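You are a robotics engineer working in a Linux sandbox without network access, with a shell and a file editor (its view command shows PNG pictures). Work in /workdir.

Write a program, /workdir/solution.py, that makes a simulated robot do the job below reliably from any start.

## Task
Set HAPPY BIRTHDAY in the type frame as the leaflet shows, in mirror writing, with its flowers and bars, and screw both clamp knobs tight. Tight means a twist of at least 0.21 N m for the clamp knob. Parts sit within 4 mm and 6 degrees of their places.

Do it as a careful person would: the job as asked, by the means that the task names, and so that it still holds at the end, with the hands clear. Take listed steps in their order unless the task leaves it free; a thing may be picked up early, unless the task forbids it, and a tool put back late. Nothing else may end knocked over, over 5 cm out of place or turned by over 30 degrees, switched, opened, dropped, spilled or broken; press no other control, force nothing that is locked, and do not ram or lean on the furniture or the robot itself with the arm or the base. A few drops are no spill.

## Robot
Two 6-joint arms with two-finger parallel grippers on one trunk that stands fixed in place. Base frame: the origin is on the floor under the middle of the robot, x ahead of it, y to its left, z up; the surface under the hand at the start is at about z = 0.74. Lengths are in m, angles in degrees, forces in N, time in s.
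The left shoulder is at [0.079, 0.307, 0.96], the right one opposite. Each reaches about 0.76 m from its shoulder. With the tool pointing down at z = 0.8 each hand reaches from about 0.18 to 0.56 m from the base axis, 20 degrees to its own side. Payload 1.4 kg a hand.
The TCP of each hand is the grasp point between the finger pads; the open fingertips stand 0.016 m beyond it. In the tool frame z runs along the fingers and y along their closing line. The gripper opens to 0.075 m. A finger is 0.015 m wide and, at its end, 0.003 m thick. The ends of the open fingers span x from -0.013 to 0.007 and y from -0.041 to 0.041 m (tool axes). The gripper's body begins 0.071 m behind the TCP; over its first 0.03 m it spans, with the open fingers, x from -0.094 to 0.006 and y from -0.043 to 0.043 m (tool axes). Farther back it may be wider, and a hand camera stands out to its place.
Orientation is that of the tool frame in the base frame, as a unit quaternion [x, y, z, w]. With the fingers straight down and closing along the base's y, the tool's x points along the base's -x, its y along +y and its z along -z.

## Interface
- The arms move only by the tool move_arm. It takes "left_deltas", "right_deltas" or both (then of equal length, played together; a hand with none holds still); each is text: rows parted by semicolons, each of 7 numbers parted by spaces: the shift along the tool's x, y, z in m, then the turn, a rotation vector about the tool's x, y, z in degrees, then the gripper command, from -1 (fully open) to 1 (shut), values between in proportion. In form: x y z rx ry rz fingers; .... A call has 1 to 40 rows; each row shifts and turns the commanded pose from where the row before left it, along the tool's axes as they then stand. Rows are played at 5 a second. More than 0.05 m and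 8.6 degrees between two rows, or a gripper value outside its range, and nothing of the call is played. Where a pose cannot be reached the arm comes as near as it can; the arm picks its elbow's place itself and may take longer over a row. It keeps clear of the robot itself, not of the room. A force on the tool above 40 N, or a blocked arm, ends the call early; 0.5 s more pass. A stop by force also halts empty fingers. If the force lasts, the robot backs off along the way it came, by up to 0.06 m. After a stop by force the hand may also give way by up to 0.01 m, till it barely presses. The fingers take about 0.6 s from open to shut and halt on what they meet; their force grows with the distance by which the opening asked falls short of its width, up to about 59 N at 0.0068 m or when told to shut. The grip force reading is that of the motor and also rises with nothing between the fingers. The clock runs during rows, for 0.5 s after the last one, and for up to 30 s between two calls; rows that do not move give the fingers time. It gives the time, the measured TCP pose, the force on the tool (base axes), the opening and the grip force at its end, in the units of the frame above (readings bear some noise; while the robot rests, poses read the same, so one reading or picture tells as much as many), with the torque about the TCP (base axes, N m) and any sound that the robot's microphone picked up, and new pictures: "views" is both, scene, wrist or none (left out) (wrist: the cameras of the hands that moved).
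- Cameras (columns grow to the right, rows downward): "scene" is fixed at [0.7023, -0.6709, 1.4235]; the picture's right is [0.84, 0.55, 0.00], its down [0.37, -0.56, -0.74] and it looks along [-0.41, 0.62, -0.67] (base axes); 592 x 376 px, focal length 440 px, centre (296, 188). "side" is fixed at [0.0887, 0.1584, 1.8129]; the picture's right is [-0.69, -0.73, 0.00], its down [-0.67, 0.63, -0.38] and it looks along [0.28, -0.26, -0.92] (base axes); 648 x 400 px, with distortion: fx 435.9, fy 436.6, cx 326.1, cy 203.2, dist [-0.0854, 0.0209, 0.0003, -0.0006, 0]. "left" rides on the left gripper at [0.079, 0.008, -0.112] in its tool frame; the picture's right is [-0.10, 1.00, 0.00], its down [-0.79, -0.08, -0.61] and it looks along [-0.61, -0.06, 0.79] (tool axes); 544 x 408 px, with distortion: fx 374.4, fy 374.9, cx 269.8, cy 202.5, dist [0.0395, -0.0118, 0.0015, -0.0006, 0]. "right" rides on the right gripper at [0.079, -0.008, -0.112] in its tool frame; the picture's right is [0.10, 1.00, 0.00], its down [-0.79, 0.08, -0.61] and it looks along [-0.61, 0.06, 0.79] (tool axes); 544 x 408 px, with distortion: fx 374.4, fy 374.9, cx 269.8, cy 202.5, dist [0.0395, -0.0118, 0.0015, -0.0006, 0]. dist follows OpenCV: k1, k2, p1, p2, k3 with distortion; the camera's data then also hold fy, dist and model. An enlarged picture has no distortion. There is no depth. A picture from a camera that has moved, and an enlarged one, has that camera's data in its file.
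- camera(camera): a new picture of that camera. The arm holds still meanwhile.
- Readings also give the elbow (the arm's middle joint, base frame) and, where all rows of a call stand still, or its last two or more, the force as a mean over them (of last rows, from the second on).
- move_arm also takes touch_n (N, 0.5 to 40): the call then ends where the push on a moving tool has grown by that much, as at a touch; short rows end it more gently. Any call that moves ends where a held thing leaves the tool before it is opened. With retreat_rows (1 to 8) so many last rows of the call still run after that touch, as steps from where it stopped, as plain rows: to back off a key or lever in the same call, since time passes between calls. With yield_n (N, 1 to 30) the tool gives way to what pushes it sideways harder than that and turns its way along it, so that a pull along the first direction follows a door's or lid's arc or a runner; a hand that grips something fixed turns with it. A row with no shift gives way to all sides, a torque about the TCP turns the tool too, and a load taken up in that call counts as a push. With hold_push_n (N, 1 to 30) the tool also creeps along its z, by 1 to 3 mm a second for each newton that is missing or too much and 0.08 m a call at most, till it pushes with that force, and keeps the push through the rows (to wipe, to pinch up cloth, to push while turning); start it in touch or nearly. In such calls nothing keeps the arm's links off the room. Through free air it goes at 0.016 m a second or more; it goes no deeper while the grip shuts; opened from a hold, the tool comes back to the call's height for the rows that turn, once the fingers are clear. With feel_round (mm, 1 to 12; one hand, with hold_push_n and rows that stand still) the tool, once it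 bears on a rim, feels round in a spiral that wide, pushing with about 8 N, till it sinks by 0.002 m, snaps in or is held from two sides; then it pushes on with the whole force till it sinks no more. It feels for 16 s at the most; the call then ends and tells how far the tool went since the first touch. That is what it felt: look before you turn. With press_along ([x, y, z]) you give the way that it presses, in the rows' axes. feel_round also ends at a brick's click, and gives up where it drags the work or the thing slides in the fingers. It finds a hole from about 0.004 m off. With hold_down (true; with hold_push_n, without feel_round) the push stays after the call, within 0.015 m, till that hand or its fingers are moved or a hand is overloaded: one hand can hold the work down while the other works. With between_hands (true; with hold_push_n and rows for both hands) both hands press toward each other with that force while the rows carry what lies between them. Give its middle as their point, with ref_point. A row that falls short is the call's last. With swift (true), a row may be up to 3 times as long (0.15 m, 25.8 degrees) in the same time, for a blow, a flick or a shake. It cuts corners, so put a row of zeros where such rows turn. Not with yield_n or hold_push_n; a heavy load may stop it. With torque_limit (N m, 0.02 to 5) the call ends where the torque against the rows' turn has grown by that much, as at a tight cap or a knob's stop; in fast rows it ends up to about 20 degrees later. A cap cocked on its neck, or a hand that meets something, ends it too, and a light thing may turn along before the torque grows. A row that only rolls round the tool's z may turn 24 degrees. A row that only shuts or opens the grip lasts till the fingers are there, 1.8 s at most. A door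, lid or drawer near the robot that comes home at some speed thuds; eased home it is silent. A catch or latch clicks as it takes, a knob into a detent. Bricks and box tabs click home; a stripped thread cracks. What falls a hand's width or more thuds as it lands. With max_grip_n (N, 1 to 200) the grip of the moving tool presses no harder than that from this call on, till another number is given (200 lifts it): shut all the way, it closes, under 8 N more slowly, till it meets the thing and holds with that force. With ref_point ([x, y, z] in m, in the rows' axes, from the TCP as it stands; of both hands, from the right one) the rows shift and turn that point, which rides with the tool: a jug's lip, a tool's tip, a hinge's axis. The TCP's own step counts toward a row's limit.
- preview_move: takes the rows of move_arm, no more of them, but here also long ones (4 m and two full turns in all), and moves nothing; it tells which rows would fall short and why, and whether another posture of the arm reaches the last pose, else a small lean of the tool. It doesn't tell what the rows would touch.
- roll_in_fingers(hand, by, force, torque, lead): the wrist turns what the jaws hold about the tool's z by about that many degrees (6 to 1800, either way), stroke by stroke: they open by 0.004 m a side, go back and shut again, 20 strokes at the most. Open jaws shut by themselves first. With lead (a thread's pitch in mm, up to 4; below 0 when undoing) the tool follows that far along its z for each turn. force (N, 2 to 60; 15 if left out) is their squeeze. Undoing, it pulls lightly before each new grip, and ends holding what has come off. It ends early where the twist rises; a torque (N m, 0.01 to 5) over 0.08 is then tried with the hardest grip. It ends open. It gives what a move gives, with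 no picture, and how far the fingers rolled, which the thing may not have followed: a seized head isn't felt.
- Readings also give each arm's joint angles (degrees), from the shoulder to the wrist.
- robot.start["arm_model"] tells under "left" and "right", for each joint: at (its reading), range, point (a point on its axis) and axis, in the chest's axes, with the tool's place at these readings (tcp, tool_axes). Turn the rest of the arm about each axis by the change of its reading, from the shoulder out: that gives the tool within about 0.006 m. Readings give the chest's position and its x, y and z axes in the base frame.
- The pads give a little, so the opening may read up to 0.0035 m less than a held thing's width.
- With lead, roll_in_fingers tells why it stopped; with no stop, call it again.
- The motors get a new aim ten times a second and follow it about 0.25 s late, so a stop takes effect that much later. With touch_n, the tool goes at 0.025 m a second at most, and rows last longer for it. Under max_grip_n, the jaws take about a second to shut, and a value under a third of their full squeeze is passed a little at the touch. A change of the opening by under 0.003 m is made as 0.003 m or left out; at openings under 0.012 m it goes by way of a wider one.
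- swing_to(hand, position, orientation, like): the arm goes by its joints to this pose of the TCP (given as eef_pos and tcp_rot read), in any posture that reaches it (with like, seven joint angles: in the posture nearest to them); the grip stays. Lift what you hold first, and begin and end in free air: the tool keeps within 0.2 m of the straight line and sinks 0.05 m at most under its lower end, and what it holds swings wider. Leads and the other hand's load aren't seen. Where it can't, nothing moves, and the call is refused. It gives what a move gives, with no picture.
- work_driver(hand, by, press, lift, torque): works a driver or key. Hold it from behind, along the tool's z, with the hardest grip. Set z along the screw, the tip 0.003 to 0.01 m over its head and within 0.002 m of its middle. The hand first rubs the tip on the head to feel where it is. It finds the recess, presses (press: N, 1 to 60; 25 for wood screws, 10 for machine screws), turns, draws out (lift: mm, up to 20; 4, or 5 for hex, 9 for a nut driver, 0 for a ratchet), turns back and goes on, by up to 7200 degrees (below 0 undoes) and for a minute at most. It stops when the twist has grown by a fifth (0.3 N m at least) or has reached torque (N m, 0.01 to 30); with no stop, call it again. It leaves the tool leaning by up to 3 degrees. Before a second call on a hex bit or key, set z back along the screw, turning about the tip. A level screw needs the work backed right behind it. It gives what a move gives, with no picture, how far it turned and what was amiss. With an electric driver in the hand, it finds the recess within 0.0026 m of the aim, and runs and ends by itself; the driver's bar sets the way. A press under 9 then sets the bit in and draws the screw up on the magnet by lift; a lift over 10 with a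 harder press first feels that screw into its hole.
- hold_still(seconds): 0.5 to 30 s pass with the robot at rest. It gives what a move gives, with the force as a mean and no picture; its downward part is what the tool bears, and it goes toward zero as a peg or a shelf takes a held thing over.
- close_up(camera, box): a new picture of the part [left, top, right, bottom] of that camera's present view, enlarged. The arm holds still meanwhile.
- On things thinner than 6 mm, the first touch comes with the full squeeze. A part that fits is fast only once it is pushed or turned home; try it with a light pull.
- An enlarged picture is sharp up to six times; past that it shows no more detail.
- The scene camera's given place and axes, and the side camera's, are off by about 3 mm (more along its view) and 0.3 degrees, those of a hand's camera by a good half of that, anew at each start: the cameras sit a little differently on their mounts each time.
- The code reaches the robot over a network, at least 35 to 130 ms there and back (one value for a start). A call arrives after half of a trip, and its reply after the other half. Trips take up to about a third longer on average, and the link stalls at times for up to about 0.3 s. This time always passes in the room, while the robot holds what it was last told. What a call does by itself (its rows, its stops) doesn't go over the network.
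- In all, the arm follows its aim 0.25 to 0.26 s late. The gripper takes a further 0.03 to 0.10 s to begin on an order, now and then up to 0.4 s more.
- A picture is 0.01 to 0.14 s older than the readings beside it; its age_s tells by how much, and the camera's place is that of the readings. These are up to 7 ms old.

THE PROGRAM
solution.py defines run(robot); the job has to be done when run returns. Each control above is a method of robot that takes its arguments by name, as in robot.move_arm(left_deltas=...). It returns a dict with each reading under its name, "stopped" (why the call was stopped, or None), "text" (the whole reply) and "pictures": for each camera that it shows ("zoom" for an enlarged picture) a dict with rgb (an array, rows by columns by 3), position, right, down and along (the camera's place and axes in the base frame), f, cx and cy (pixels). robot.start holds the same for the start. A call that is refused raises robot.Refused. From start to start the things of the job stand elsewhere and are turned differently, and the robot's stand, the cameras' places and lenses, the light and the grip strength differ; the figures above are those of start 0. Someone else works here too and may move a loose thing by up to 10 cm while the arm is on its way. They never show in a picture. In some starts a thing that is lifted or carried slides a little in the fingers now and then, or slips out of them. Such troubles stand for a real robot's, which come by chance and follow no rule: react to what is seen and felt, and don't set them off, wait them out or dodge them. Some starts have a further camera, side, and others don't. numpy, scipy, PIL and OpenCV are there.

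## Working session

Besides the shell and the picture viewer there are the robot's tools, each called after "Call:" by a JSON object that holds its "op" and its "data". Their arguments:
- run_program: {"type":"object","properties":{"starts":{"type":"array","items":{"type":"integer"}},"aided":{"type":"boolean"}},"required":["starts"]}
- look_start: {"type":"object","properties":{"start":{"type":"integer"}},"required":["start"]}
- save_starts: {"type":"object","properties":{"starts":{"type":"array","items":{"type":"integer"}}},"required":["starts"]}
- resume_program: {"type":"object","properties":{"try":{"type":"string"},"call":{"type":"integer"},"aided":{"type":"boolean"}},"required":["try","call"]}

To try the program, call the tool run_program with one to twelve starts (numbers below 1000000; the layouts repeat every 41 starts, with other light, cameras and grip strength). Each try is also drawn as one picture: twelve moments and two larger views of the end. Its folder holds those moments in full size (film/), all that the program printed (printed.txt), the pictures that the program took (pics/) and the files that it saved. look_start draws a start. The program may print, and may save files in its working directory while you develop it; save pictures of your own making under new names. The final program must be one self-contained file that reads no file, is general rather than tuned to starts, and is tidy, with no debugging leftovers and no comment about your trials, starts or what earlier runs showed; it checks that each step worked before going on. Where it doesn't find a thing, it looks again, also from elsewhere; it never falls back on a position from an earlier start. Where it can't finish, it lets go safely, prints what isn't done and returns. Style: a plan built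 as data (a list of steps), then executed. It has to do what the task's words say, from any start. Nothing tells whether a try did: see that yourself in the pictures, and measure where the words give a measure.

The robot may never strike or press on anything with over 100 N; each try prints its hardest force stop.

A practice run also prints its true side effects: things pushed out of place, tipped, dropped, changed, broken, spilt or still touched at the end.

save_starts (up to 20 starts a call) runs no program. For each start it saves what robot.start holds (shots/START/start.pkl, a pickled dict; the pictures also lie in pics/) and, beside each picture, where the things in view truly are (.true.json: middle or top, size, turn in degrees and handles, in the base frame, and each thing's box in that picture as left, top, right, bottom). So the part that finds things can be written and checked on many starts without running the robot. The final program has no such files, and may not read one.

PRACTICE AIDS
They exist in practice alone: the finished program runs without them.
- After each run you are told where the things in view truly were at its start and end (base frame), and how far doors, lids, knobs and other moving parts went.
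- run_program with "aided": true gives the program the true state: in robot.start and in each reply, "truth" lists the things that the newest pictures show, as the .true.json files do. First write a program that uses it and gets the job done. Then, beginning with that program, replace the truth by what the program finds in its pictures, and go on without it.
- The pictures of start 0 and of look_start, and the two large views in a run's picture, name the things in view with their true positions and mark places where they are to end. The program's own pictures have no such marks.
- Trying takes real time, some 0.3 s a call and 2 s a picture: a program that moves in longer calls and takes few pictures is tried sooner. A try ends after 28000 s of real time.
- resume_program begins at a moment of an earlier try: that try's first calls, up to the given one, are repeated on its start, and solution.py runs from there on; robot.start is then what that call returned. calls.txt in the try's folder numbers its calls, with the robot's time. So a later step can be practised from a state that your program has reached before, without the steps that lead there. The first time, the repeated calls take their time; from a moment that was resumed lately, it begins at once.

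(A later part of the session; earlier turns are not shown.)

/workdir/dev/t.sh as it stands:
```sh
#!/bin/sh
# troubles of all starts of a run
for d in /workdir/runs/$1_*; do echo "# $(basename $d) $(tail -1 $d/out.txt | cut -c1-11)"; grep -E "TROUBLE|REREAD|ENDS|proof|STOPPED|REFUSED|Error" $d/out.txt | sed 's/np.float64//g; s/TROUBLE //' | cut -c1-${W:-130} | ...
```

Call:
{"op": "run_program", "data": {"starts": [61,62,63,64,66,67,68,69,98,82,83,84]}}

```text
start 61: the program ran to its end; ended at 1415 s after 757 calls; force stops 0; side effects: none; picture: runs/050_start61/film.png
truly, at the start (base frame, m): flower type block middle [0.6, -0.239, 0.752], turned -107.0 degrees; letter h type block middle [0.442, -0.362, 0.752], turned 113.0 degrees; letter a type block middle [0.264, 0.209, 0.752], turned 62.0 degrees; letter p type block middle [0.515, -0.178, 0.752], turned 53.0 degrees; letter p type block middle [0.538, -0.134, 0.752], turned 96.0 degrees; letter y type block middle [0.578, 0.133, 0.752], turned 34.0 degrees; flower type block middle [0.22, 0.019, 0.752], turned 122.0 degrees; letter b type block middle [0.264, 0.082, 0.752], turned -164.0 degrees; letter i type block middle [0.24, -0.072, 0.752], turned 31.0 degrees; letter r type block middle [0.606, -0.039, 0.752], turned -86.0 degrees; letter t type block middle [0.225, -0.329, 0.752], turned -137.0 degrees; letter h type block middle [0.547, 0.291, 0.752], turned 79.0 degrees; letter d type block middle [0.304, -0.402, 0.752], turned 59.0 degrees; letter a type block middle [0.235, 0.282, 0.752], turned -112.0 degrees; letter y type block middle [0.282, -0.274, 0.752], turned -12.0 degrees; spacing bar middle [0.364, 0.242, 0.747], turned -88.0 degrees
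truly, at the end (base frame, m): flower type block middle [0.458, -0.068, 0.758], turned -90.0 degrees; letter h type block middle [0.458, -0.044, 0.758], turned -90.0 degrees; letter a type block middle [0.458, -0.021, 0.758], turned -90.0 degrees; letter p type block middle [0.458, 0.02, 0.758], turned -90.0 degrees; letter p type block middle [0.458, 0.001, 0.758], turned -90.0 degrees; letter y type block middle [0.458, 0.041, 0.758], turned -90.0 degrees; flower type block middle [0.458, 0.068, 0.758], turned 90.0 degrees; letter b type block middle [0.41, -0.072, 0.758], turned -90.0 degrees; letter i type block middle [0.41, -0.056, 0.758], turned 90.0 degrees; letter r type block middle [0.41, -0.039, 0.758], turned -90.0 degrees; letter t type block middle [0.41, -0.019, 0.758], turned -90.0 degrees; letter h type block middle [0.41, 0.001, 0.758], turned -90.0 degrees; letter d type block middle [0.41, 0.022, 0.758], turned -90.0 degrees; letter a type block middle [0.41, 0.045, 0.758], turned -90.0 degrees; letter y type block middle [0.41, 0.068, 0.758], turned -90.0 degrees; spacing bar middle [0.482, 0.0, 0.753], turned -90.0 degrees
The type is set and both knobs are tight.
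1212 s

start 62: the program ran to its end; ended at 1697 s after 895 calls; force stops 0; side effects: none; picture: runs/050_start62/film.png
truly, at the start (base frame, m): flower type block middle [0.324, -0.245, 0.752], turned -146.0 degrees; letter h type block middle [0.392, -0.258, 0.752], turned -126.0 degrees; letter a type block middle [0.622, 0.102, 0.752], turned 179.0 degrees; letter p type block middle [0.512, -0.167, 0.752], turned 70.0 degrees; letter p type block middle [0.402, -0.174, 0.752], turned -10.0 degrees; letter y type block middle [0.704, 0.267, 0.752], turned 37.0 degrees; flower type block middle [0.36, 0.224, 0.752], turned 109.0 degrees; letter b type block middle [0.447, 0.239, 0.752], turned 76.0 degrees; letter i type block middle [0.569, -0.169, 0.752], turned 162.0 degrees; letter r type block middle [0.333, 0.155, 0.752], turned -91.0 degrees; letter t type block middle [0.321, -0.371, 0.752], turned 47.0 degrees; letter h type block middle [0.357, 0.017, 0.752], turned -174.0 degrees; letter d type block middle [0.461, -0.207, 0.752], turned -2.0 degrees; letter a type block middle [0.349, 0.314, 0.752], turned 56.0 degrees; letter y type block middle [0.311, 0.04, 0.752], turned -20.0 degrees; spacing bar middle [0.614, -0.058, 0.747], turned -96.0 degrees
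truly, at the end (base frame, m): flower type block middle [0.508, 0.067, 0.758], turned -90.0 degrees; letter h type block middle [0.46, 0.001, 0.758], turned -90.0 degrees; letter a type block middle [0.46, 0.045, 0.758], turned -90.0 degrees; letter p type block middle [0.508, 0.02, 0.758], turned -90.0 degrees; letter p type block middle [0.508, 0.001, 0.758], turned -90.0 degrees; letter y type block middle [0.46, 0.068, 0.758], turned -90.0 degrees; flower type block middle [0.508, -0.068, 0.758], turned 90.0 degrees; letter b type block middle [0.46, -0.072, 0.758], turned -90.0 degrees; letter i type block middle [0.46, -0.056, 0.758], turned -90.0 degrees; letter r type block middle [0.46, -0.039, 0.758], turned -90.0 degrees; letter t type block middle [0.46, -0.019, 0.758], turned -90.0 degrees; letter h type block middle [0.508, -0.044, 0.758], turned 90.0 degrees; letter d type block middle [0.46, 0.022, 0.758], turned -90.0 degrees; letter a type block middle [0.508, -0.021, 0.758], turned -90.0 degrees; letter y type block middle [0.508, 0.041, 0.758], turned -90.0 degrees; spacing bar middle [0.484, -0.001, 0.753], turned -90.0 degrees
The type is set and both knobs are tight.
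1432 s

start 63: the program ran to its end; ended at 1883 s after 1012 calls; force stops 0; side effects: none; picture: runs/050_start63/film.png
truly, at the start (base frame, m): flower type block middle [0.529, -0.123, 0.752], turned 7.0 degrees; letter h type block middle [0.382, -0.319, 0.752], turned -29.0 degrees; letter a type block middle [0.393, 0.235, 0.752], turned 68.0 degrees; letter p type block middle [0.684, -0.137, 0.752], turned 153.0 degrees; letter p type block middle [0.404, -0.076, 0.752], turned -23.0 degrees; letter y type block middle [0.383, 0.181, 0.752], turned -41.0 degrees; flower type block middle [0.444, 0.295, 0.752], turned 129.0 degrees; letter b type block middle [0.437, 0.121, 0.752], turned -105.0 degrees; letter i type block middle [0.615, -0.341, 0.752], turned 174.0 degrees; letter r type block middle [0.514, 0.308, 0.752], turned -34.0 degrees; letter t type block middle [0.479, -0.261, 0.752], turned 90.0 degrees; letter h type block middle [0.511, 0.21, 0.752], turned 165.0 degrees; letter d type block middle [0.552, -0.222, 0.752], turned -4.0 degrees; letter a type block middle [0.613, 0.226, 0.752], turned 35.0 degrees; letter y type block middle [0.476, -0.194, 0.752], turned 180.0 degrees; spacing bar middle [0.487, 0.437, 0.747], turned 3.0 degrees
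truly, at the end (base frame, m): flower type block middle [0.608, -0.018, 0.758], turned 90.0 degrees; letter h type block middle [0.608, 0.006, 0.758], turned 90.0 degrees; letter a type block middle [0.608, 0.03, 0.758], turned -90.0 degrees; letter p type block middle [0.608, 0.07, 0.758], turned -90.0 degrees; letter p type block middle [0.608, 0.051, 0.758], turned -90.0 degrees; letter y type block middle [0.608, 0.091, 0.758], turned -90.0 degrees; flower type block middle [0.608, 0.116, 0.758], turned 90.0 degrees; letter b type block middle [0.56, -0.022, 0.758], turned -90.0 degrees; letter i type block middle [0.56, -0.006, 0.758], turned -90.0 degrees; letter r type block middle [0.56, 0.011, 0.758], turned -90.0 degrees; letter t type block middle [0.56, 0.031, 0.758], turned -90.0 degrees; letter h type block middle [0.56, 0.051, 0.758], turned 90.0 degrees; letter d type block middle [0.56, 0.072, 0.758], turned -90.0 degrees; letter a type block middle [0.56, 0.095, 0.758], turned -90.0 degrees; letter y type block middle [0.56, 0.119, 0.758], turned -90.0 degrees; spacing bar middle [0.632, 0.05, 0.753], turned -90.0 degrees
The type is set and both knobs are tight.
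1558 s

start 64: the program ran to its end; ended at 1462 s after 767 calls; force stops 0; side effects: none; picture: runs/050_start64/film.png
truly, at the start (base frame, m): flower type block middle [0.334, -0.361, 0.752], turned -164.0 degrees; letter h type block middle [0.47, -0.372, 0.752], turned -95.0 degrees; letter a type block middle [0.264, 0.101, 0.752], turned 32.0 degrees; letter p type block middle [0.464, -0.212, 0.752], turned 158.0 degrees; letter p type block middle [0.448, -0.419, 0.752], turned -9.0 degrees; letter y type block middle [0.382, 0.253, 0.752], turned -107.0 degrees; flower type block middle [0.483, 0.077, 0.752], turned -83.0 degrees; letter b type block middle [0.379, 0.1, 0.752], turned 53.0 degrees; letter i type block middle [0.337, -0.147, 0.752], turned 108.0 degrees; letter r type block middle [0.326, 0.06, 0.752], turned -134.0 degrees; letter t type block middle [0.28, -0.388, 0.752], turned 123.0 degrees; letter h type block middle [0.577, 0.33, 0.752], turned -90.0 degrees; letter d type block middle [0.488, -0.277, 0.752], turned -13.0 degrees; letter a type block middle [0.295, 0.0, 0.752], turned 138.0 degrees; letter y type block middle [0.28, -0.119, 0.752], turned -90.0 degrees; spacing bar middle [0.455, 0.181, 0.747], turned 3.0 degrees
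truly, at the end (base frame, m): flower type block middle [0.508, -0.118, 0.758], turned -90.0 degrees; letter h type block middle [0.508, -0.094, 0.758], turned 90.0 degrees; letter a type block middle [0.46, -0.005, 0.758], turned -90.0 degrees; letter p type block middle [0.508, -0.049, 0.758], turned -90.0 degrees; letter p type block middle [0.508, -0.03, 0.758], turned -90.0 degrees; letter y type block middle [0.46, 0.018, 0.758], turned -90.0 degrees; flower type block middle [0.508, 0.016, 0.758], turned -90.0 degrees; letter b type block middle [0.46, -0.122, 0.758], turned -90.0 degrees; letter i type block middle [0.46, -0.106, 0.758], turned 90.0 degrees; letter r type block middle [0.46, -0.089, 0.758], turned -90.0 degrees; letter t type block middle [0.46, -0.069, 0.758], turned -90.0 degrees; letter h type block middle [0.46, -0.049, 0.758], turned 90.0 degrees; letter d type block middle [0.46, -0.028, 0.758], turned -90.0 degrees; letter a type block middle [0.508, -0.071, 0.758], turned -90.0 degrees; letter y type block middle [0.508, -0.009, 0.758], turned -90.0 degrees; spacing bar middle [0.532, -0.05, 0.753], turned -90.0 degrees
The type is set and both knobs are tight.
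1346 s

start 66: the program ran to its end; ended at 1499 s after 767 calls; force stops 0; side effects: none; picture: runs/050_start66/film.png
truly, at the start (base frame, m): flower type block middle [0.367, -0.247, 0.752], turned 41.0 degrees; letter h type block middle [0.573, -0.216, 0.752], turned -42.0 degrees; letter a type block middle [0.315, 0.113, 0.752], turned -16.0 degrees; letter p type block middle [0.334, -0.453, 0.752], turned -122.0 degrees; letter p type block middle [0.471, -0.2, 0.752], turned -145.0 degrees; letter y type block middle [0.602, 0.123, 0.752], turned 45.0 degrees; flower type block middle [0.256, 0.061, 0.752], turned -21.0 degrees; letter b type block middle [0.244, 0.006, 0.752], turned 57.0 degrees; letter i type block middle [0.415, -0.323, 0.752], turned -135.0 degrees; letter r type block middle [0.288, 0.165, 0.752], turned -69.0 degrees; letter t type block middle [0.232, -0.315, 0.752], turned -176.0 degrees; letter h type block middle [0.216, 0.223, 0.752], turned -179.0 degrees; letter d type block middle [0.303, -0.276, 0.752], turned -77.0 degrees; letter a type block middle [0.563, 0.017, 0.752], turned -178.0 degrees; letter y type block middle [0.269, -0.131, 0.752], turned 90.0 degrees; spacing bar middle [0.274, 0.297, 0.747], turned 95.0 degrees
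truly, at the end (base frame, m): flower type block middle [0.458, -0.118, 0.758], turned 90.0 degrees; letter h type block middle [0.458, -0.094, 0.758], turned 90.0 degrees; letter a type block middle [0.458, -0.071, 0.758], turned -90.0 degrees; letter p type block middle [0.458, -0.03, 0.758], turned -90.0 degrees; letter p type block middle [0.458, -0.049, 0.758], turned -90.0 degrees; letter y type block middle [0.41, 0.019, 0.758], turned -90.0 degrees; flower type block middle [0.458, 0.016, 0.758], turned -90.0 degrees; letter b type block middle [0.41, -0.122, 0.758], turned -90.0 degrees; letter i type block middle [0.41, -0.106, 0.758], turned -90.0 degrees; letter r type block middle [0.41, -0.089, 0.758], turned -90.0 degrees; letter t type block middle [0.41, -0.069, 0.758], turned -90.0 degrees; letter h type block middle [0.41, -0.049, 0.758], turned 90.0 degrees; letter d type block middle [0.41, -0.028, 0.758], turned -90.0 degrees; letter a type block middle [0.41, -0.005, 0.758], turned -90.0 degrees; letter y type block middle [0.458, -0.009, 0.758], turned -90.0 degrees; spacing bar middle [0.434, -0.05, 0.753], turned 90.0 degrees
The type is set and both knobs are tight.
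1278 s

start 67: the program ran to its end; ended at 1750 s after 991 calls; force stops 0; side effects: none; picture: runs/050_start67/film.png
truly, at the start (base frame, m): flower type block middle [0.372, -0.116, 0.752], turned -19.0 degrees; letter h type block middle [0.724, -0.208, 0.752], turned -60.0 degrees; letter a type block middle [0.463, 0.358, 0.752], turned 118.0 degrees; letter p type block middle [0.708, -0.083, 0.752], turned 177.0 degrees; letter p type block middle [0.37, 0.188, 0.752], turned 1.0 degrees; letter y type block middle [0.471, 0.417, 0.752], turned -111.0 degrees; flower type block middle [0.602, 0.343, 0.752], turned -113.0 degrees; letter b type block middle [0.528, 0.336, 0.752], turned -148.0 degrees; letter i type block middle [0.399, 0.118, 0.752], turned -39.0 degrees; letter r type block middle [0.498, 0.256, 0.752], turned 129.0 degrees; letter t type block middle [0.649, -0.096, 0.752], turned 133.0 degrees; letter h type block middle [0.435, 0.304, 0.752], turned 86.0 degrees; letter d type block middle [0.546, -0.278, 0.752], turned 23.0 degrees; letter a type block middle [0.387, 0.373, 0.752], turned 25.0 degrees; letter y type block middle [0.383, -0.18, 0.752], turned -108.0 degrees; spacing bar middle [0.697, 0.28, 0.747], turned -93.0 degrees
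truly, at the end (base frame, m): flower type block middle [0.608, 0.032, 0.758], turned -90.0 degrees; letter h type block middle [0.56, 0.101, 0.758], turned 90.0 degrees; letter a type block middle [0.56, 0.145, 0.758], turned -90.0 degrees; letter p type block middle [0.608, 0.12, 0.758], turned -90.0 degrees; letter p type block middle [0.608, 0.101, 0.758], turned -90.0 degrees; letter y type block middle [0.608, 0.141, 0.758], turned -90.0 degrees; flower type block middle [0.608, 0.166, 0.758], turned 90.0 degrees; letter b type block middle [0.56, 0.028, 0.758], turned -90.0 degrees; letter i type block middle [0.56, 0.044, 0.758], turned -90.0 degrees; letter r type block middle [0.56, 0.061, 0.758], turned -90.0 degrees; letter t type block middle [0.56, 0.081, 0.758], turned -90.0 degrees; letter h type block middle [0.608, 0.057, 0.758], turned -90.0 degrees; letter d type block middle [0.56, 0.122, 0.758], turned -90.0 degrees; letter a type block middle [0.608, 0.08, 0.758], turned -90.0 degrees; letter y type block middle [0.56, 0.169, 0.758], turned -90.0 degrees; spacing bar middle [0.632, 0.1, 0.753], turned -90.0 degrees
The type is set and both knobs are tight.
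1456 s

start 68: the program ran to its end; ended at 1551 s after 826 calls; force stops 0; side effects: none; picture: runs/050_start68/film.png
truly, at the start (base frame, m): flower type block middle [0.327, -0.231, 0.752], turned 13.0 degrees; letter h type block middle [0.239, -0.03, 0.752], turned 48.0 degrees; letter a type block middle [0.31, 0.273, 0.752], turned -159.0 degrees; letter p type block middle [0.454, -0.104, 0.752], turned -33.0 degrees; letter p type block middle [0.308, 0.073, 0.752], turned -45.0 degrees; letter y type block middle [0.321, 0.196, 0.752], turned -174.0 degrees; flower type block middle [0.368, 0.445, 0.752], turned 179.0 degrees; letter b type block middle [0.351, 0.363, 0.752], turned 170.0 degrees; letter i type block middle [0.561, -0.085, 0.752], turned 109.0 degrees; letter r type block middle [0.241, 0.075, 0.752], turned 176.0 degrees; letter t type block middle [0.264, 0.022, 0.752], turned -152.0 degrees; letter h type block middle [0.386, 0.295, 0.752], turned 79.0 degrees; letter d type block middle [0.461, -0.162, 0.752], turned 163.0 degrees; letter a type block middle [0.226, 0.319, 0.752], turned 128.0 degrees; letter y type block middle [0.217, -0.197, 0.752], turned -179.0 degrees; spacing bar middle [0.469, 0.296, 0.747], turned -87.0 degrees
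truly, at the end (base frame, m): flower type block middle [0.458, -0.018, 0.758], turned 90.0 degrees; letter h type block middle [0.458, 0.006, 0.758], turned 90.0 degrees; letter a type block middle [0.458, 0.029, 0.758], turned -90.0 degrees; letter p type block middle [0.458, 0.051, 0.758], turned -90.0 degrees; letter p type block middle [0.458, 0.07, 0.758], turned -90.0 degrees; letter y type block middle [0.458, 0.091, 0.758], turned -90.0 degrees; flower type block middle [0.458, 0.116, 0.758], turned 90.0 degrees; letter b type block middle [0.41, -0.022, 0.758], turned -90.0 degrees; letter i type block middle [0.41, -0.006, 0.758], turned 90.0 degrees; letter r type block middle [0.41, 0.011, 0.758], turned -90.0 degrees; letter t type block middle [0.41, 0.031, 0.758], turned -90.0 degrees; letter h type block middle [0.41, 0.051, 0.758], turned -90.0 degrees; letter d type block middle [0.41, 0.072, 0.758], turned -90.0 degrees; letter a type block middle [0.41, 0.095, 0.758], turned -90.0 degrees; letter y type block middle [0.41, 0.119, 0.758], turned -90.0 degrees; spacing bar middle [0.482, 0.049, 0.753], turned -90.0 degrees
The type is set and both knobs are tight.
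1297 s

start 69: the program ran to its end; ended at 1537 s after 791 calls; force stops 0; side effects: none; picture: runs/050_start69/film.png
truly, at the start (base frame, m): flower type block middle [0.532, -0.097, 0.752], turned -17.0 degrees; letter h type block middle [0.368, -0.056, 0.752], turned -180.0 degrees; letter a type block middle [0.568, 0.238, 0.752], turned 144.0 degrees; letter p type block middle [0.405, 0.074, 0.752], turned 39.0 degrees; letter p type block middle [0.312, 0.134, 0.752], turned 177.0 degrees; letter y type block middle [0.463, 0.284, 0.752], turned 148.0 degrees; flower type block middle [0.55, 0.473, 0.752], turned -77.0 degrees; letter b type block middle [0.395, 0.026, 0.752], turned 71.0 degrees; letter i type block middle [0.504, -0.307, 0.752], turned -69.0 degrees; letter r type block middle [0.392, 0.148, 0.752], turned -68.0 degrees; letter t type block middle [0.327, 0.07, 0.752], turned -87.0 degrees; letter h type block middle [0.371, 0.21, 0.752], turned -158.0 degrees; letter d type block middle [0.681, -0.262, 0.752], turned 125.0 degrees; letter a type block middle [0.392, 0.354, 0.752], turned 71.0 degrees; letter y type block middle [0.391, -0.242, 0.752], turned 75.0 degrees; spacing bar middle [0.323, 0.395, 0.747], turned 92.0 degrees
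truly, at the end (base frame, m): flower type block middle [0.558, -0.018, 0.758], turned 90.0 degrees; letter h type block middle [0.558, 0.006, 0.758], turned -90.0 degrees; letter a type block middle [0.51, 0.095, 0.758], turned -90.0 degrees; letter p type block middle [0.558, 0.051, 0.758], turned -90.0 degrees; letter p type block middle [0.558, 0.07, 0.758], turned -90.0 degrees; letter y type block middle [0.558, 0.091, 0.758], turned -90.0 degrees; flower type block middle [0.558, 0.116, 0.758], turned 90.0 degrees; letter b type block middle [0.51, -0.022, 0.758], turned -90.0 degrees; letter i type block middle [0.51, -0.006, 0.758], turned 90.0 degrees; letter r type block middle [0.51, 0.011, 0.758], turned -90.0 degrees; letter t type block middle [0.51, 0.031, 0.758], turned -90.0 degrees; letter h type block middle [0.51, 0.051, 0.758], turned 90.0 degrees; letter d type block middle [0.51, 0.072, 0.758], turned -90.0 degrees; letter a type block middle [0.558, 0.029, 0.758], turned -90.0 degrees; letter y type block middle [0.51, 0.118, 0.758], turned -90.0 degrees; spacing bar middle [0.534, 0.05, 0.753], turned -90.0 degrees
The type is set and both knobs are tight.
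1305 s

start 98: the program ran to its end; ended at 1511 s after 786 calls; force stops 0; side effects: none; picture: runs/050_start98/film.png
truly, at the start (base frame, m): flower type block middle [0.418, -0.278, 0.752], turned -39.0 degrees; letter h type block middle [0.394, -0.17, 0.752], turned -17.0 degrees; letter a type block middle [0.277, 0.112, 0.752], turned 92.0 degrees; letter p type block middle [0.282, -0.098, 0.752], turned 150.0 degrees; letter p type block middle [0.344, -0.152, 0.752], turned 3.0 degrees; letter y type block middle [0.342, 0.391, 0.752], turned 157.0 degrees; flower type block middle [0.315, 0.262, 0.752], turned 125.0 degrees; letter b type block middle [0.404, 0.488, 0.752], turned 22.0 degrees; letter i type block middle [0.61, 0.111, 0.752], turned -180.0 degrees; letter r type block middle [0.326, 0.472, 0.752], turned -105.0 degrees; letter t type block middle [0.324, -0.233, 0.752], turned 149.0 degrees; letter h type block middle [0.577, 0.282, 0.752], turned 160.0 degrees; letter d type block middle [0.59, -0.167, 0.752], turned 76.0 degrees; letter a type block middle [0.343, 0.19, 0.752], turned 143.0 degrees; letter y type block middle [0.612, -0.088, 0.752], turned 84.0 degrees; spacing bar middle [0.364, 0.336, 0.747], turned 180.0 degrees
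truly, at the end (base frame, m): flower type block middle [0.508, 0.032, 0.758], turned 90.0 degrees; letter h type block middle [0.508, 0.057, 0.758], turned 90.0 degrees; letter a type block middle [0.508, 0.08, 0.758], turned -90.0 degrees; letter p type block middle [0.508, 0.12, 0.758], turned -90.0 degrees; letter p type block middle [0.508, 0.101, 0.758], turned -90.0 degrees; letter y type block middle [0.508, 0.141, 0.758], turned -90.0 degrees; flower type block middle [0.508, 0.167, 0.758], turned 90.0 degrees; letter b type block middle [0.46, 0.028, 0.758], turned -90.0 degrees; letter i type block middle [0.46, 0.044, 0.758], turned 90.0 degrees; letter r type block middle [0.46, 0.061, 0.758], turned -90.0 degrees; letter t type block middle [0.46, 0.081, 0.758], turned -90.0 degrees; letter h type block middle [0.46, 0.101, 0.758], turned 90.0 degrees; letter d type block middle [0.46, 0.122, 0.758], turned -90.0 degrees; letter a type block middle [0.46, 0.145, 0.758], turned -90.0 degrees; letter y type block middle [0.46, 0.169, 0.758], turned -90.0 degrees; spacing bar middle [0.532, 0.1, 0.753], turned 90.0 degrees
The type is set and both knobs are tight.
1252 s

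start 82: the program ran to its end; ended at 1387 s after 753 calls; force stops 0; side effects: none; picture: runs/050_start82/film.png
truly, at the start (base frame, m): flower type block middle [0.366, -0.27, 0.752], turned 138.0 degrees; letter h type block middle [0.481, -0.194, 0.752], turned 160.0 degrees; letter a type block middle [0.508, 0.114, 0.752], turned -83.0 degrees; letter p type block middle [0.243, -0.402, 0.752], turned -32.0 degrees; letter p type block middle [0.561, -0.317, 0.752], turned -135.0 degrees; letter y type block middle [0.298, 0.448, 0.752], turned 130.0 degrees; flower type block middle [0.3, -0.166, 0.752], turned 49.0 degrees; letter b type block middle [0.348, 0.222, 0.752], turned -44.0 degrees; letter i type block middle [0.492, -0.008, 0.752], turned -1.0 degrees; letter r type block middle [0.232, -0.007, 0.752], turned 32.0 degrees; letter t type block middle [0.173, -0.117, 0.752], turned -76.0 degrees; letter h type block middle [0.372, 0.129, 0.752], turned 95.0 degrees; letter d type block middle [0.291, -0.255, 0.752], turned -22.0 degrees; letter a type block middle [0.42, 0.377, 0.752], turned -107.0 degrees; letter y type block middle [0.525, -0.133, 0.752], turned 178.0 degrees; spacing bar middle [0.222, 0.146, 0.747], turned -128.0 degrees
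truly, at the end (base frame, m): flower type block middle [0.408, 0.067, 0.758], turned -90.0 degrees; letter h type block middle [0.408, -0.044, 0.758], turned -90.0 degrees; letter a type block middle [0.408, -0.021, 0.758], turned -90.0 degrees; letter p type block middle [0.408, 0.02, 0.758], turned -90.0 degrees; letter p type block middle [0.408, 0.001, 0.758], turned -90.0 degrees; letter y type block middle [0.36, 0.069, 0.758], turned -90.0 degrees; flower type block middle [0.408, -0.068, 0.758], turned 90.0 degrees; letter b type block middle [0.36, -0.072, 0.758], turned -90.0 degrees; letter i type block middle [0.36, -0.056, 0.758], turned -90.0 degrees; letter r type block middle [0.36, -0.039, 0.758], turned -90.0 degrees; letter t type block middle [0.36, -0.019, 0.758], turned -90.0 degrees; letter h type block middle [0.36, 0.001, 0.758], turned 90.0 degrees; letter d type block middle [0.36, 0.022, 0.758], turned -90.0 degrees; letter a type block middle [0.36, 0.045, 0.758], turned -90.0 degrees; letter y type block middle [0.408, 0.041, 0.758], turned -90.0 degrees; spacing bar middle [0.384, 0.0, 0.753], turned 90.0 degrees
The type is set and both knobs are tight.
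1235 s

start 83: the program ran to its end; ended at 1387 s after 731 calls; force stops 0; side effects: none; picture: runs/050_start83/film.png
truly, at the start (base frame, m): flower type block middle [0.323, -0.156, 0.752], turned 144.0 degrees; letter h type block middle [0.318, -0.25, 0.752], turned 56.0 degrees; letter a type block middle [0.25, 0.402, 0.752], turned 66.0 degrees; letter p type block middle [0.49, -0.232, 0.752], turned -72.0 degrees; letter p type block middle [0.271, 0.031, 0.752], turned -172.0 degrees; letter y type block middle [0.484, 0.357, 0.752], turned -42.0 degrees; flower type block middle [0.29, 0.172, 0.752], turned -7.0 degrees; letter b type block middle [0.317, 0.332, 0.752], turned 125.0 degrees; letter i type block middle [0.349, -0.056, 0.752], turned -172.0 degrees; letter r type block middle [0.243, 0.527, 0.752], turned -114.0 degrees; letter t type block middle [0.288, 0.092, 0.752], turned -17.0 degrees; letter h type block middle [0.241, 0.106, 0.752], turned 80.0 degrees; letter a type block middle [0.302, 0.273, 0.752], turned -131.0 degrees; letter y type block middle [0.485, -0.133, 0.752], turned -29.0 degrees; spacing bar middle [0.561, 0.252, 0.747], turned 90.0 degrees; spacing bar middle [0.501, 0.497, 0.747], turned 173.0 degrees
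truly, at the end (base frame, m): flower type block middle [0.458, 0.032, 0.758], turned -90.0 degrees; letter h type block middle [0.41, 0.101, 0.758], turned 90.0 degrees; letter a type block middle [0.458, 0.079, 0.758], turned -90.0 degrees; letter p type block middle [0.458, 0.12, 0.758], turned -90.0 degrees; letter p type block middle [0.458, 0.101, 0.758], turned -90.0 degrees; letter y type block middle [0.458, 0.141, 0.758], turned -90.0 degrees; flower type block middle [0.458, 0.167, 0.758], turned -90.0 degrees; letter b type block middle [0.41, 0.028, 0.758], turned -90.0 degrees; letter i type block middle [0.41, 0.044, 0.758], turned 90.0 degrees; letter r type block middle [0.41, 0.061, 0.758], turned -90.0 degrees; letter t type block middle [0.41, 0.081, 0.758], turned -90.0 degrees; letter h type block middle [0.458, 0.056, 0.758], turned 90.0 degrees; letter d type block middle [0.41, 0.122, 0.758], turned -90.0 degrees; letter a type block middle [0.41, 0.145, 0.758], turned -90.0 degrees; letter y type block middle [0.41, 0.168, 0.758], turned -90.0 degrees; spacing bar middle [0.434, 0.1, 0.753], turned -90.0 degrees
The type is set and both knobs are tight.
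1162 s

start 84: the program ran to its end; ended at 1353 s after 749 calls; force stops 0; side effects: none; picture: runs/050_start84/film.png
truly, at the start (base frame, m): flower type block middle [0.442, -0.133, 0.752], turned 43.0 degrees; letter h type block middle [0.306, -0.03, 0.752], turned 94.0 degrees; letter a type block middle [0.305, 0.177, 0.752], turned -176.0 degrees; letter p type block middle [0.302, 0.118, 0.752], turned -26.0 degrees; letter p type block middle [0.589, -0.068, 0.752], turned -1.0 degrees; letter y type block middle [0.348, 0.092, 0.752], turned -79.0 degrees; flower type block middle [0.409, 0.383, 0.752], turned -73.0 degrees; letter b type block middle [0.372, 0.248, 0.752], turned 170.0 degrees; letter i type block middle [0.401, -0.061, 0.752], turned 24.0 degrees; letter r type block middle [0.249, 0.159, 0.752], turned 177.0 degrees; letter t type block middle [0.281, 0.03, 0.752], turned 114.0 degrees; letter h type block middle [0.412, 0.319, 0.752], turned 165.0 degrees; letter d type block middle [0.52, -0.169, 0.752], turned 163.0 degrees; letter a type block middle [0.608, 0.39, 0.752], turned -56.0 degrees; letter y type block middle [0.506, -0.091, 0.752], turned -24.0 degrees; spacing bar middle [0.516, 0.451, 0.747], turned -175.0 degrees
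truly, at the end (base frame, m): flower type block middle [0.508, 0.167, 0.758], turned 90.0 degrees; letter h type block middle [0.508, 0.056, 0.758], turned 90.0 degrees; letter a type block middle [0.46, 0.145, 0.758], turned -90.0 degrees; letter p type block middle [0.508, 0.101, 0.758], turned -90.0 degrees; letter p type block middle [0.508, 0.12, 0.758], turned -90.0 degrees; letter y type block middle [0.508, 0.141, 0.758], turned -90.0 degrees; flower type block middle [0.508, 0.032, 0.758], turned 90.0 degrees; letter b type block middle [0.46, 0.028, 0.758], turned -90.0 degrees; letter i type block middle [0.46, 0.044, 0.758], turned -90.0 degrees; letter r type block middle [0.46, 0.061, 0.758], turned -90.0 degrees; letter t type block middle [0.46, 0.081, 0.758], turned -90.0 degrees; letter h type block middle [0.46, 0.101, 0.758], turned 90.0 degrees; letter d type block middle [0.46, 0.122, 0.758], turned -90.0 degrees; letter a type block middle [0.508, 0.079, 0.758], turned -90.0 degrees; letter y type block middle [0.46, 0.168, 0.758], turned -90.0 degrees; spacing bar middle [0.484, 0.1, 0.753], turned 90.0 degrees
The type is set and both knobs are tight.
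1145 s
```

```bash
cd /workdir; ls runs | tail -14 | tr '\n' ' '; echo; N=14 W=150 sh dev/t.sh 050; grep -h "stroke True" runs/050_*/out.txt | sed 's/np.float64//g' | awk '{print $5, $(NF-2), $(NF-1)}' | tr '\n' ';'
```

```text
048_start57 049_start57 050_start61 050_start62 050_start63 050_start64 050_start66 050_start67 050_start68 050_start69 050_start82 050_start83 050_start84 050_start98 
# 050_start61  754  1406 
 754  1406 proof [('*', (-0.1), (2.4), (-0.0))] []
# 050_start62  892  1688 
  54   138 fetch the parts behind the frame the fingers did not close on the Y 
 614  1068 STOPPED move_arm stopped in row 7 (right hand): the held thing left the tool; the commanded pose is now the measured one
 614  1068 start knob 1 on its stud the knob slipped from the fingers 
 892  1688 proof [('*', (-0.2), (1.5), (-0.1))] []
# 050_start63 1009  1876 
 662  1184 start knob 1 on its stud the knob is not where it was 
 670  1195 STOPPED move_arm stopped in row 7 (right hand): the held thing left the tool; the commanded pose is now the measured one
 670  1195 start knob 1 on its stud the knob slipped from the fingers 
1009  1876 proof [] []
# 050_start64  764  1455 
 764  1455 proof [] []
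# 050_start66  764  1490 
 473   828 STOPPED move_arm stopped in row 8 (right hand): the held thing left the tool; the commanded pose is now the measured one
 473   828 lay the clamp bar the clamp slipped from the fingers 
 523   931 STOPPED move_arm stopped in row 11 (right hand): the held thing left the tool; the commanded pose is now the measured one
 523   931 start knob 1 on its stud the knob slipped from the fingers 
 764  1490 proof [] []
# 050_start67  988  1743 
 988  1743 proof [] []
# 050_start68  823  1544 
 823  1544 proof [('clamp', (1.5), (-0.4), (-0.1))] []
# 050_start69  788  1530 
  47   119 lay spacing bar 1 the bar is not where it was 
 788  1530 proof [] []
# 050_start82  750  1379 
 750  1379 proof [('*', (-0.1), (1.9), (-0.1))] []
# 050_start83  728  1380 
 728  1380 proof [] []
# 050_start84  746  1347 
 746  1347 proof [('*', (-0.1), (1.9), (-0.3))] []
# 050_start98  783  1504 
 439   773 set A of BIRTHDAY the A is not where it was 
 783  1504 proof [('clamp', (-1.6), (-0.3), (0.9))] []
20.8 [0.45, 0.46];21.0 0.51, 0.48];20.6 0.46, 0.53];21.3 0.41, 0.46];21.2 [0.44, 0.54];20.7 [0.43, 0.52];23.0 0.47, 0.52];20.7 0.41, 0.41];21.2 0.48, 0.52];21.0 0.42, 0.47];21.3 [0.49, 0.57];21.0 [0.48, 0.69];20.8 0.46, 0.54];21.0 0.46, 0.5];20.9 0.45, 0.56];20.7 [0.58, 0.69];20.6 0.42, 0.51];20.8 0.43, 0.49];20.7 0.44, 0.46];21.1 0.42, 0.45];20.6 0.42, 0.5];21.0 0.51, 0.54];20.7 [0.46, 0.55];21.0 0.42, 0.5];
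```

```bash
cd /workdir; cat dev/final.py; sed -n 1,184p src/a_geo.py
```

```text
"""write solution.py from src without the log statements"""
import ast,glob,subprocess
src=''.join(open(f).read() for f in sorted(glob.glob('/workdir/src/*.py')))
gone=set()
for n in ast.walk(ast.parse(src)):
    log=isinstance(n,ast.Expr) and isinstance(n.value,ast.Call) and ast.unparse(n.value.func) in('self.log','job.log','_log')
    if log or isinstance(n,ast.Assign) and ast.unparse(n.targets[0])=='find_pose.note': gone|=set(range(n.lineno,n.end_lineno+1))
out=''.join(l for k,l in enumerate(src.splitlines(True),1) if k not in gone)
ast.parse(out);open('/workdir/solution.py','w').write(out.rstrip()+'\n');print(len(gone),'lines taken out;',out.count('\n'),'left')
"""Set HAPPY BIRTHDAY in the type frame as the leaflet shows and screw both clamp knobs tight.

The job is a list of steps (PLAN, at the end of the file). Every picture feeds one filter that
holds the places of the things and the errors of the arms; every move is aimed through it.
"""
import itertools
from collections import Counter
from contextlib import suppress
from dataclasses import dataclass

import cv2
import numpy as np
from scipy.spatial import ConvexHull, KDTree
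from scipy.spatial.transform import Rotation

MM, DEG = 1e-3, np.pi / 180
X, Y, Z = np.eye(3)
TABLE = 0.74
WORK_AREA = np.array([[0.12, -0.65], [0.88, 0.70]])


# ---------------------------------------------------------------- poses

def unit(v):
    return v / np.maximum(np.linalg.norm(v, axis=-1, keepdims=True), 1e-15)


def rot(v):
    return cv2.Rodrigues(np.array(v, float))[0]


def rotvec(R):
    return Rotation.from_matrix(R).as_rotvec()


def skew(v):
    return np.array([[0, -v[2], v[1]], [v[2], 0, -v[0]], [-v[1], v[0], 0]])


def pose(R, p=(0, 0, 0)):
    T = np.eye(4)
    T[:3, :3], T[:3, 3] = R, p
    return T


def shift(p):
    return pose(np.eye(3), p)


def turn(v, about=np.zeros(3)):
    R = rot(v)
    return pose(R, about - R @ about)


def flat(x, y, yaw, z=TABLE):
    return pose(rot(yaw * Z), (x, y, z))


def inv(T):
    return pose(T[:3, :3].T, -T[:3, :3].T @ T[:3, 3])


def apply(T, points):
    return points @ T[:3, :3].T + T[:3, 3]


def nudge(T, d):
    """T shifted by d[:3] and turned by d[3:] about its own origin, in base axes."""
    return pose(rot(d[3:]) @ T[:3, :3], T[:3, 3] + d[:3])


def offset(A, B):
    """The nudge that takes A to B."""
    return np.r_[B[:3, 3] - A[:3, 3], rotvec(B[:3, :3] @ A[:3, :3].T)]


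def carry(d):
    """Matrix that takes a nudge over to a point d further on the same body."""
    A = np.eye(6)
    A[:3, 3:] = -skew(d)
    return A


def heading(T):
    return np.arctan2(T[1, 0] - T[0, 1], T[0, 0] + T[1, 1])


def spread(mm, degrees):
    return np.r_[np.ones(3) * mm * MM, np.ones(3) * degrees * DEG]


def grid(*axes):
    return np.stack(np.meshgrid(*axes, indexing='ij'), -1).reshape(-1, len(axes))


# ---------------------------------------------------------------- kinematics

SIDE = {'left': 1, 'right': -1}
LOW = np.array([-148, -88, 2, -88, 2, -118]) * DEG
HIGH = np.array([173, 118, 175, 88, 178, 118]) * DEG
UPPER_ARM, FOREARM, BEND = 0.264, np.hypot(0.245, 0.06), np.arctan2(0.06, 0.245)


def shoulder(hand):
    return np.array([0.06, 0.3 * SIDE[hand], 0.96])


def remoteness(points):
    """How far these points lie from the nearer shoulder, seen from above."""
    return np.min([np.linalg.norm((points - shoulder(hand))[..., :2], axis=-1) for hand in SIDE], 0)


def chain(hand, q):
    """The tool's pose, and a point on each joint and its axis."""
    s = SIDE[hand]
    points = shoulder(hand) + [[0, 0, 0], [.02, 0, 0], [.02, 0, .264], [-.04, 0, .509], [-.04, 0, .583], [-.04, 0, .583]]
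    axes = np.array([-s * Z, Y, Y, Y, -s * X, Y])
    tool = pose(np.array([X, s * Z, -s * Y]).T, points[5] + [0.044, -0.1663 * s, 0])
    M = np.eye(4)
    for j in range(6):
        step = turn(axes[j] * q[j], points[j])
        points[j], axes[j] = apply(M, points[j]), M[:3, :3] @ axes[j]
        M = M @ step
    return M @ tool, points, axes


def fk(hand, q):
    """The tool's pose for joint angles, or a stack of poses for a stack of them."""
    s, (azimuth, lift, elbow, wrist, swivel, roll) = SIDE[hand], np.moveaxis(q, -1, 0)[..., None]
    out, pitch = np.cos(azimuth) * X - s * np.sin(azimuth) * Y, lift + elbow + wrist

    def ray(angle):
        return np.sin(angle) * out + np.cos(angle) * Z

    z, zero = np.sin(swivel) * ray(pitch) - s * np.cos(swivel) * np.cross(Z, out), ray(pitch + np.pi / 2)
    x = np.cos(roll) * zero - s * np.sin(roll) * np.cross(z, zero)
    p = shoulder(hand) + 0.02 * out + UPPER_ARM * ray(lift) + FOREARM * ray(lift + elbow - BEND) + 0.074 * ray(pitch) + 0.044 * x + 0.1663 * z
    T = np.zeros(z.shape[:-1] + (4, 4))
    T[..., :3, :], T[..., 3, 3] = np.stack([x, np.cross(z, x), z, p], -1), 1
    return T


def jacobian(hand, q):
    T, points, axes = chain(hand, q)
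    return np.vstack([np.cross(axes, T[:3, 3] - points).T, axes.T])


def ik(hand, T):
    """Joint angles for a pose or a stack of poses; out of reach, the elbow comes out nearly straight."""
    s, x, z = SIDE[hand], T[..., :3, 0], T[..., :3, 2]
    wrist = T[..., :3, 3] - 0.044 * x - 0.1663 * z - shoulder(hand)
    azimuth = np.arctan2(wrist[..., 1], wrist[..., 0])
    out = np.stack([np.cos(azimuth), np.sin(azimuth), 0 * azimuth], -1)
    pitch = np.arctan2((z * out).sum(-1), z[..., 2]) % (2 * np.pi)
    swivel = np.arccos(np.clip(-s * np.cross(out, z)[..., 2], -1, 1))
    r = (wrist * out).sum(-1) - 0.02 - 0.074 * np.sin(pitch)
    h = wrist[..., 2] - 0.074 * np.cos(pitch)
    elbow = np.arccos(np.clip((r * r + h * h - UPPER_ARM ** 2 - FOREARM ** 2) / (2 * UPPER_ARM * FOREARM), -1, np.cos(8 * DEG)))
    lift = np.arctan2(r, h) - np.arctan2(FOREARM * np.sin(elbow), UPPER_ARM + FOREARM * np.cos(elbow))
    zero = np.cos(pitch)[..., None] * out - np.sin(pitch)[..., None] * Z
    roll = -s * np.arctan2((np.cross(zero, x) * z).sum(-1), (zero * x).sum(-1))
    return np.stack([-s * azimuth, lift, elbow + BEND, pitch - lift - elbow - BEND, swivel, roll], -1)


def strain(q):
    """A cost that grows toward the joint limits and a straight elbow; infinite past them."""
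    limit = np.minimum(q - LOW, HIGH - q).min(-1) / DEG
    elbow = (q[..., 2] - BEND) / DEG
    cost = (np.maximum(0, 14 - limit) / 7) ** 2 + (np.maximum(0, 65 - elbow) / 20) ** 2 + (np.maximum(0, 24 - elbow) / 4) ** 2
    return np.where((limit > 5) & (elbow > 16), cost, np.inf)


def weight_torques(hand, q, load):
    T, points, axes = chain(hand, q)
    centres = np.vstack([(points[1:4] + points[2:5]) / 2, apply(T, np.array([[-.044, 0, -.13], [-.03, 0, -.085], [0, 0, .02]]))])
    weights = np.array([11.8, 9.8, 4.4, 3.4, 5.9, load])
    return np.array([np.cross(Z, weights[max(j - 1, 0):] @ (centres[max(j - 1, 0):] - points[j])) @ axes[j] for j in range(6)])


def downward(p, yaw=0.0, lean=0.0):
    """A tool pose with the fingers down, turned by yaw, its tips swung away from its camera by lean."""
    return pose(rot(yaw * Z) @ rot(-lean * Y) @ np.diag([-1.0, 1, -1]), p)
```

```bash
cd /workdir; ls; wc -l src/*.py; cat dev/final.py; ls runs | tail -15
```

```text
dev
pics
runs
shots
solution.py
src
start0
tmp
   184 src/a_geo.py
   216 src/b_shapes.py
   483 src/c_vision.py
   447 src/d_world.py
   274 src/e_arm.py
   441 src/f_plan.py
   683 src/g_job.py
  2728 total
"""write solution.py from src without the log statements"""
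import ast,glob,subprocess
src=''.join(open(f).read() for f in sorted(glob.glob('/workdir/src/*.py')))
gone=set()
for n in ast.walk(ast.parse(src)):
    log=isinstance(n,ast.Expr) and isinstance(n.value,ast.Call) and ast.unparse(n.value.func) in('self.log','job.log','_log')
    if log or isinstance(n,ast.Assign) and ast.unparse(n.targets[0])=='find_pose.note': gone|=set(range(n.lineno,n.end_lineno+1))
out=''.join(l for k,l in enumerate(src.splitlines(True),1) if k not in gone)
ast.parse(out);open('/workdir/solution.py','w').write(out.rstrip()+'\n');print(len(gone),'lines taken out;',out.count('\n'),'left')
047_start71
048_start57
049_start57
050_start61
050_start62
050_start63
050_start64
050_start66
050_start67
050_start68
050_start69
050_start82
050_start83
050_start84
050_start98
```

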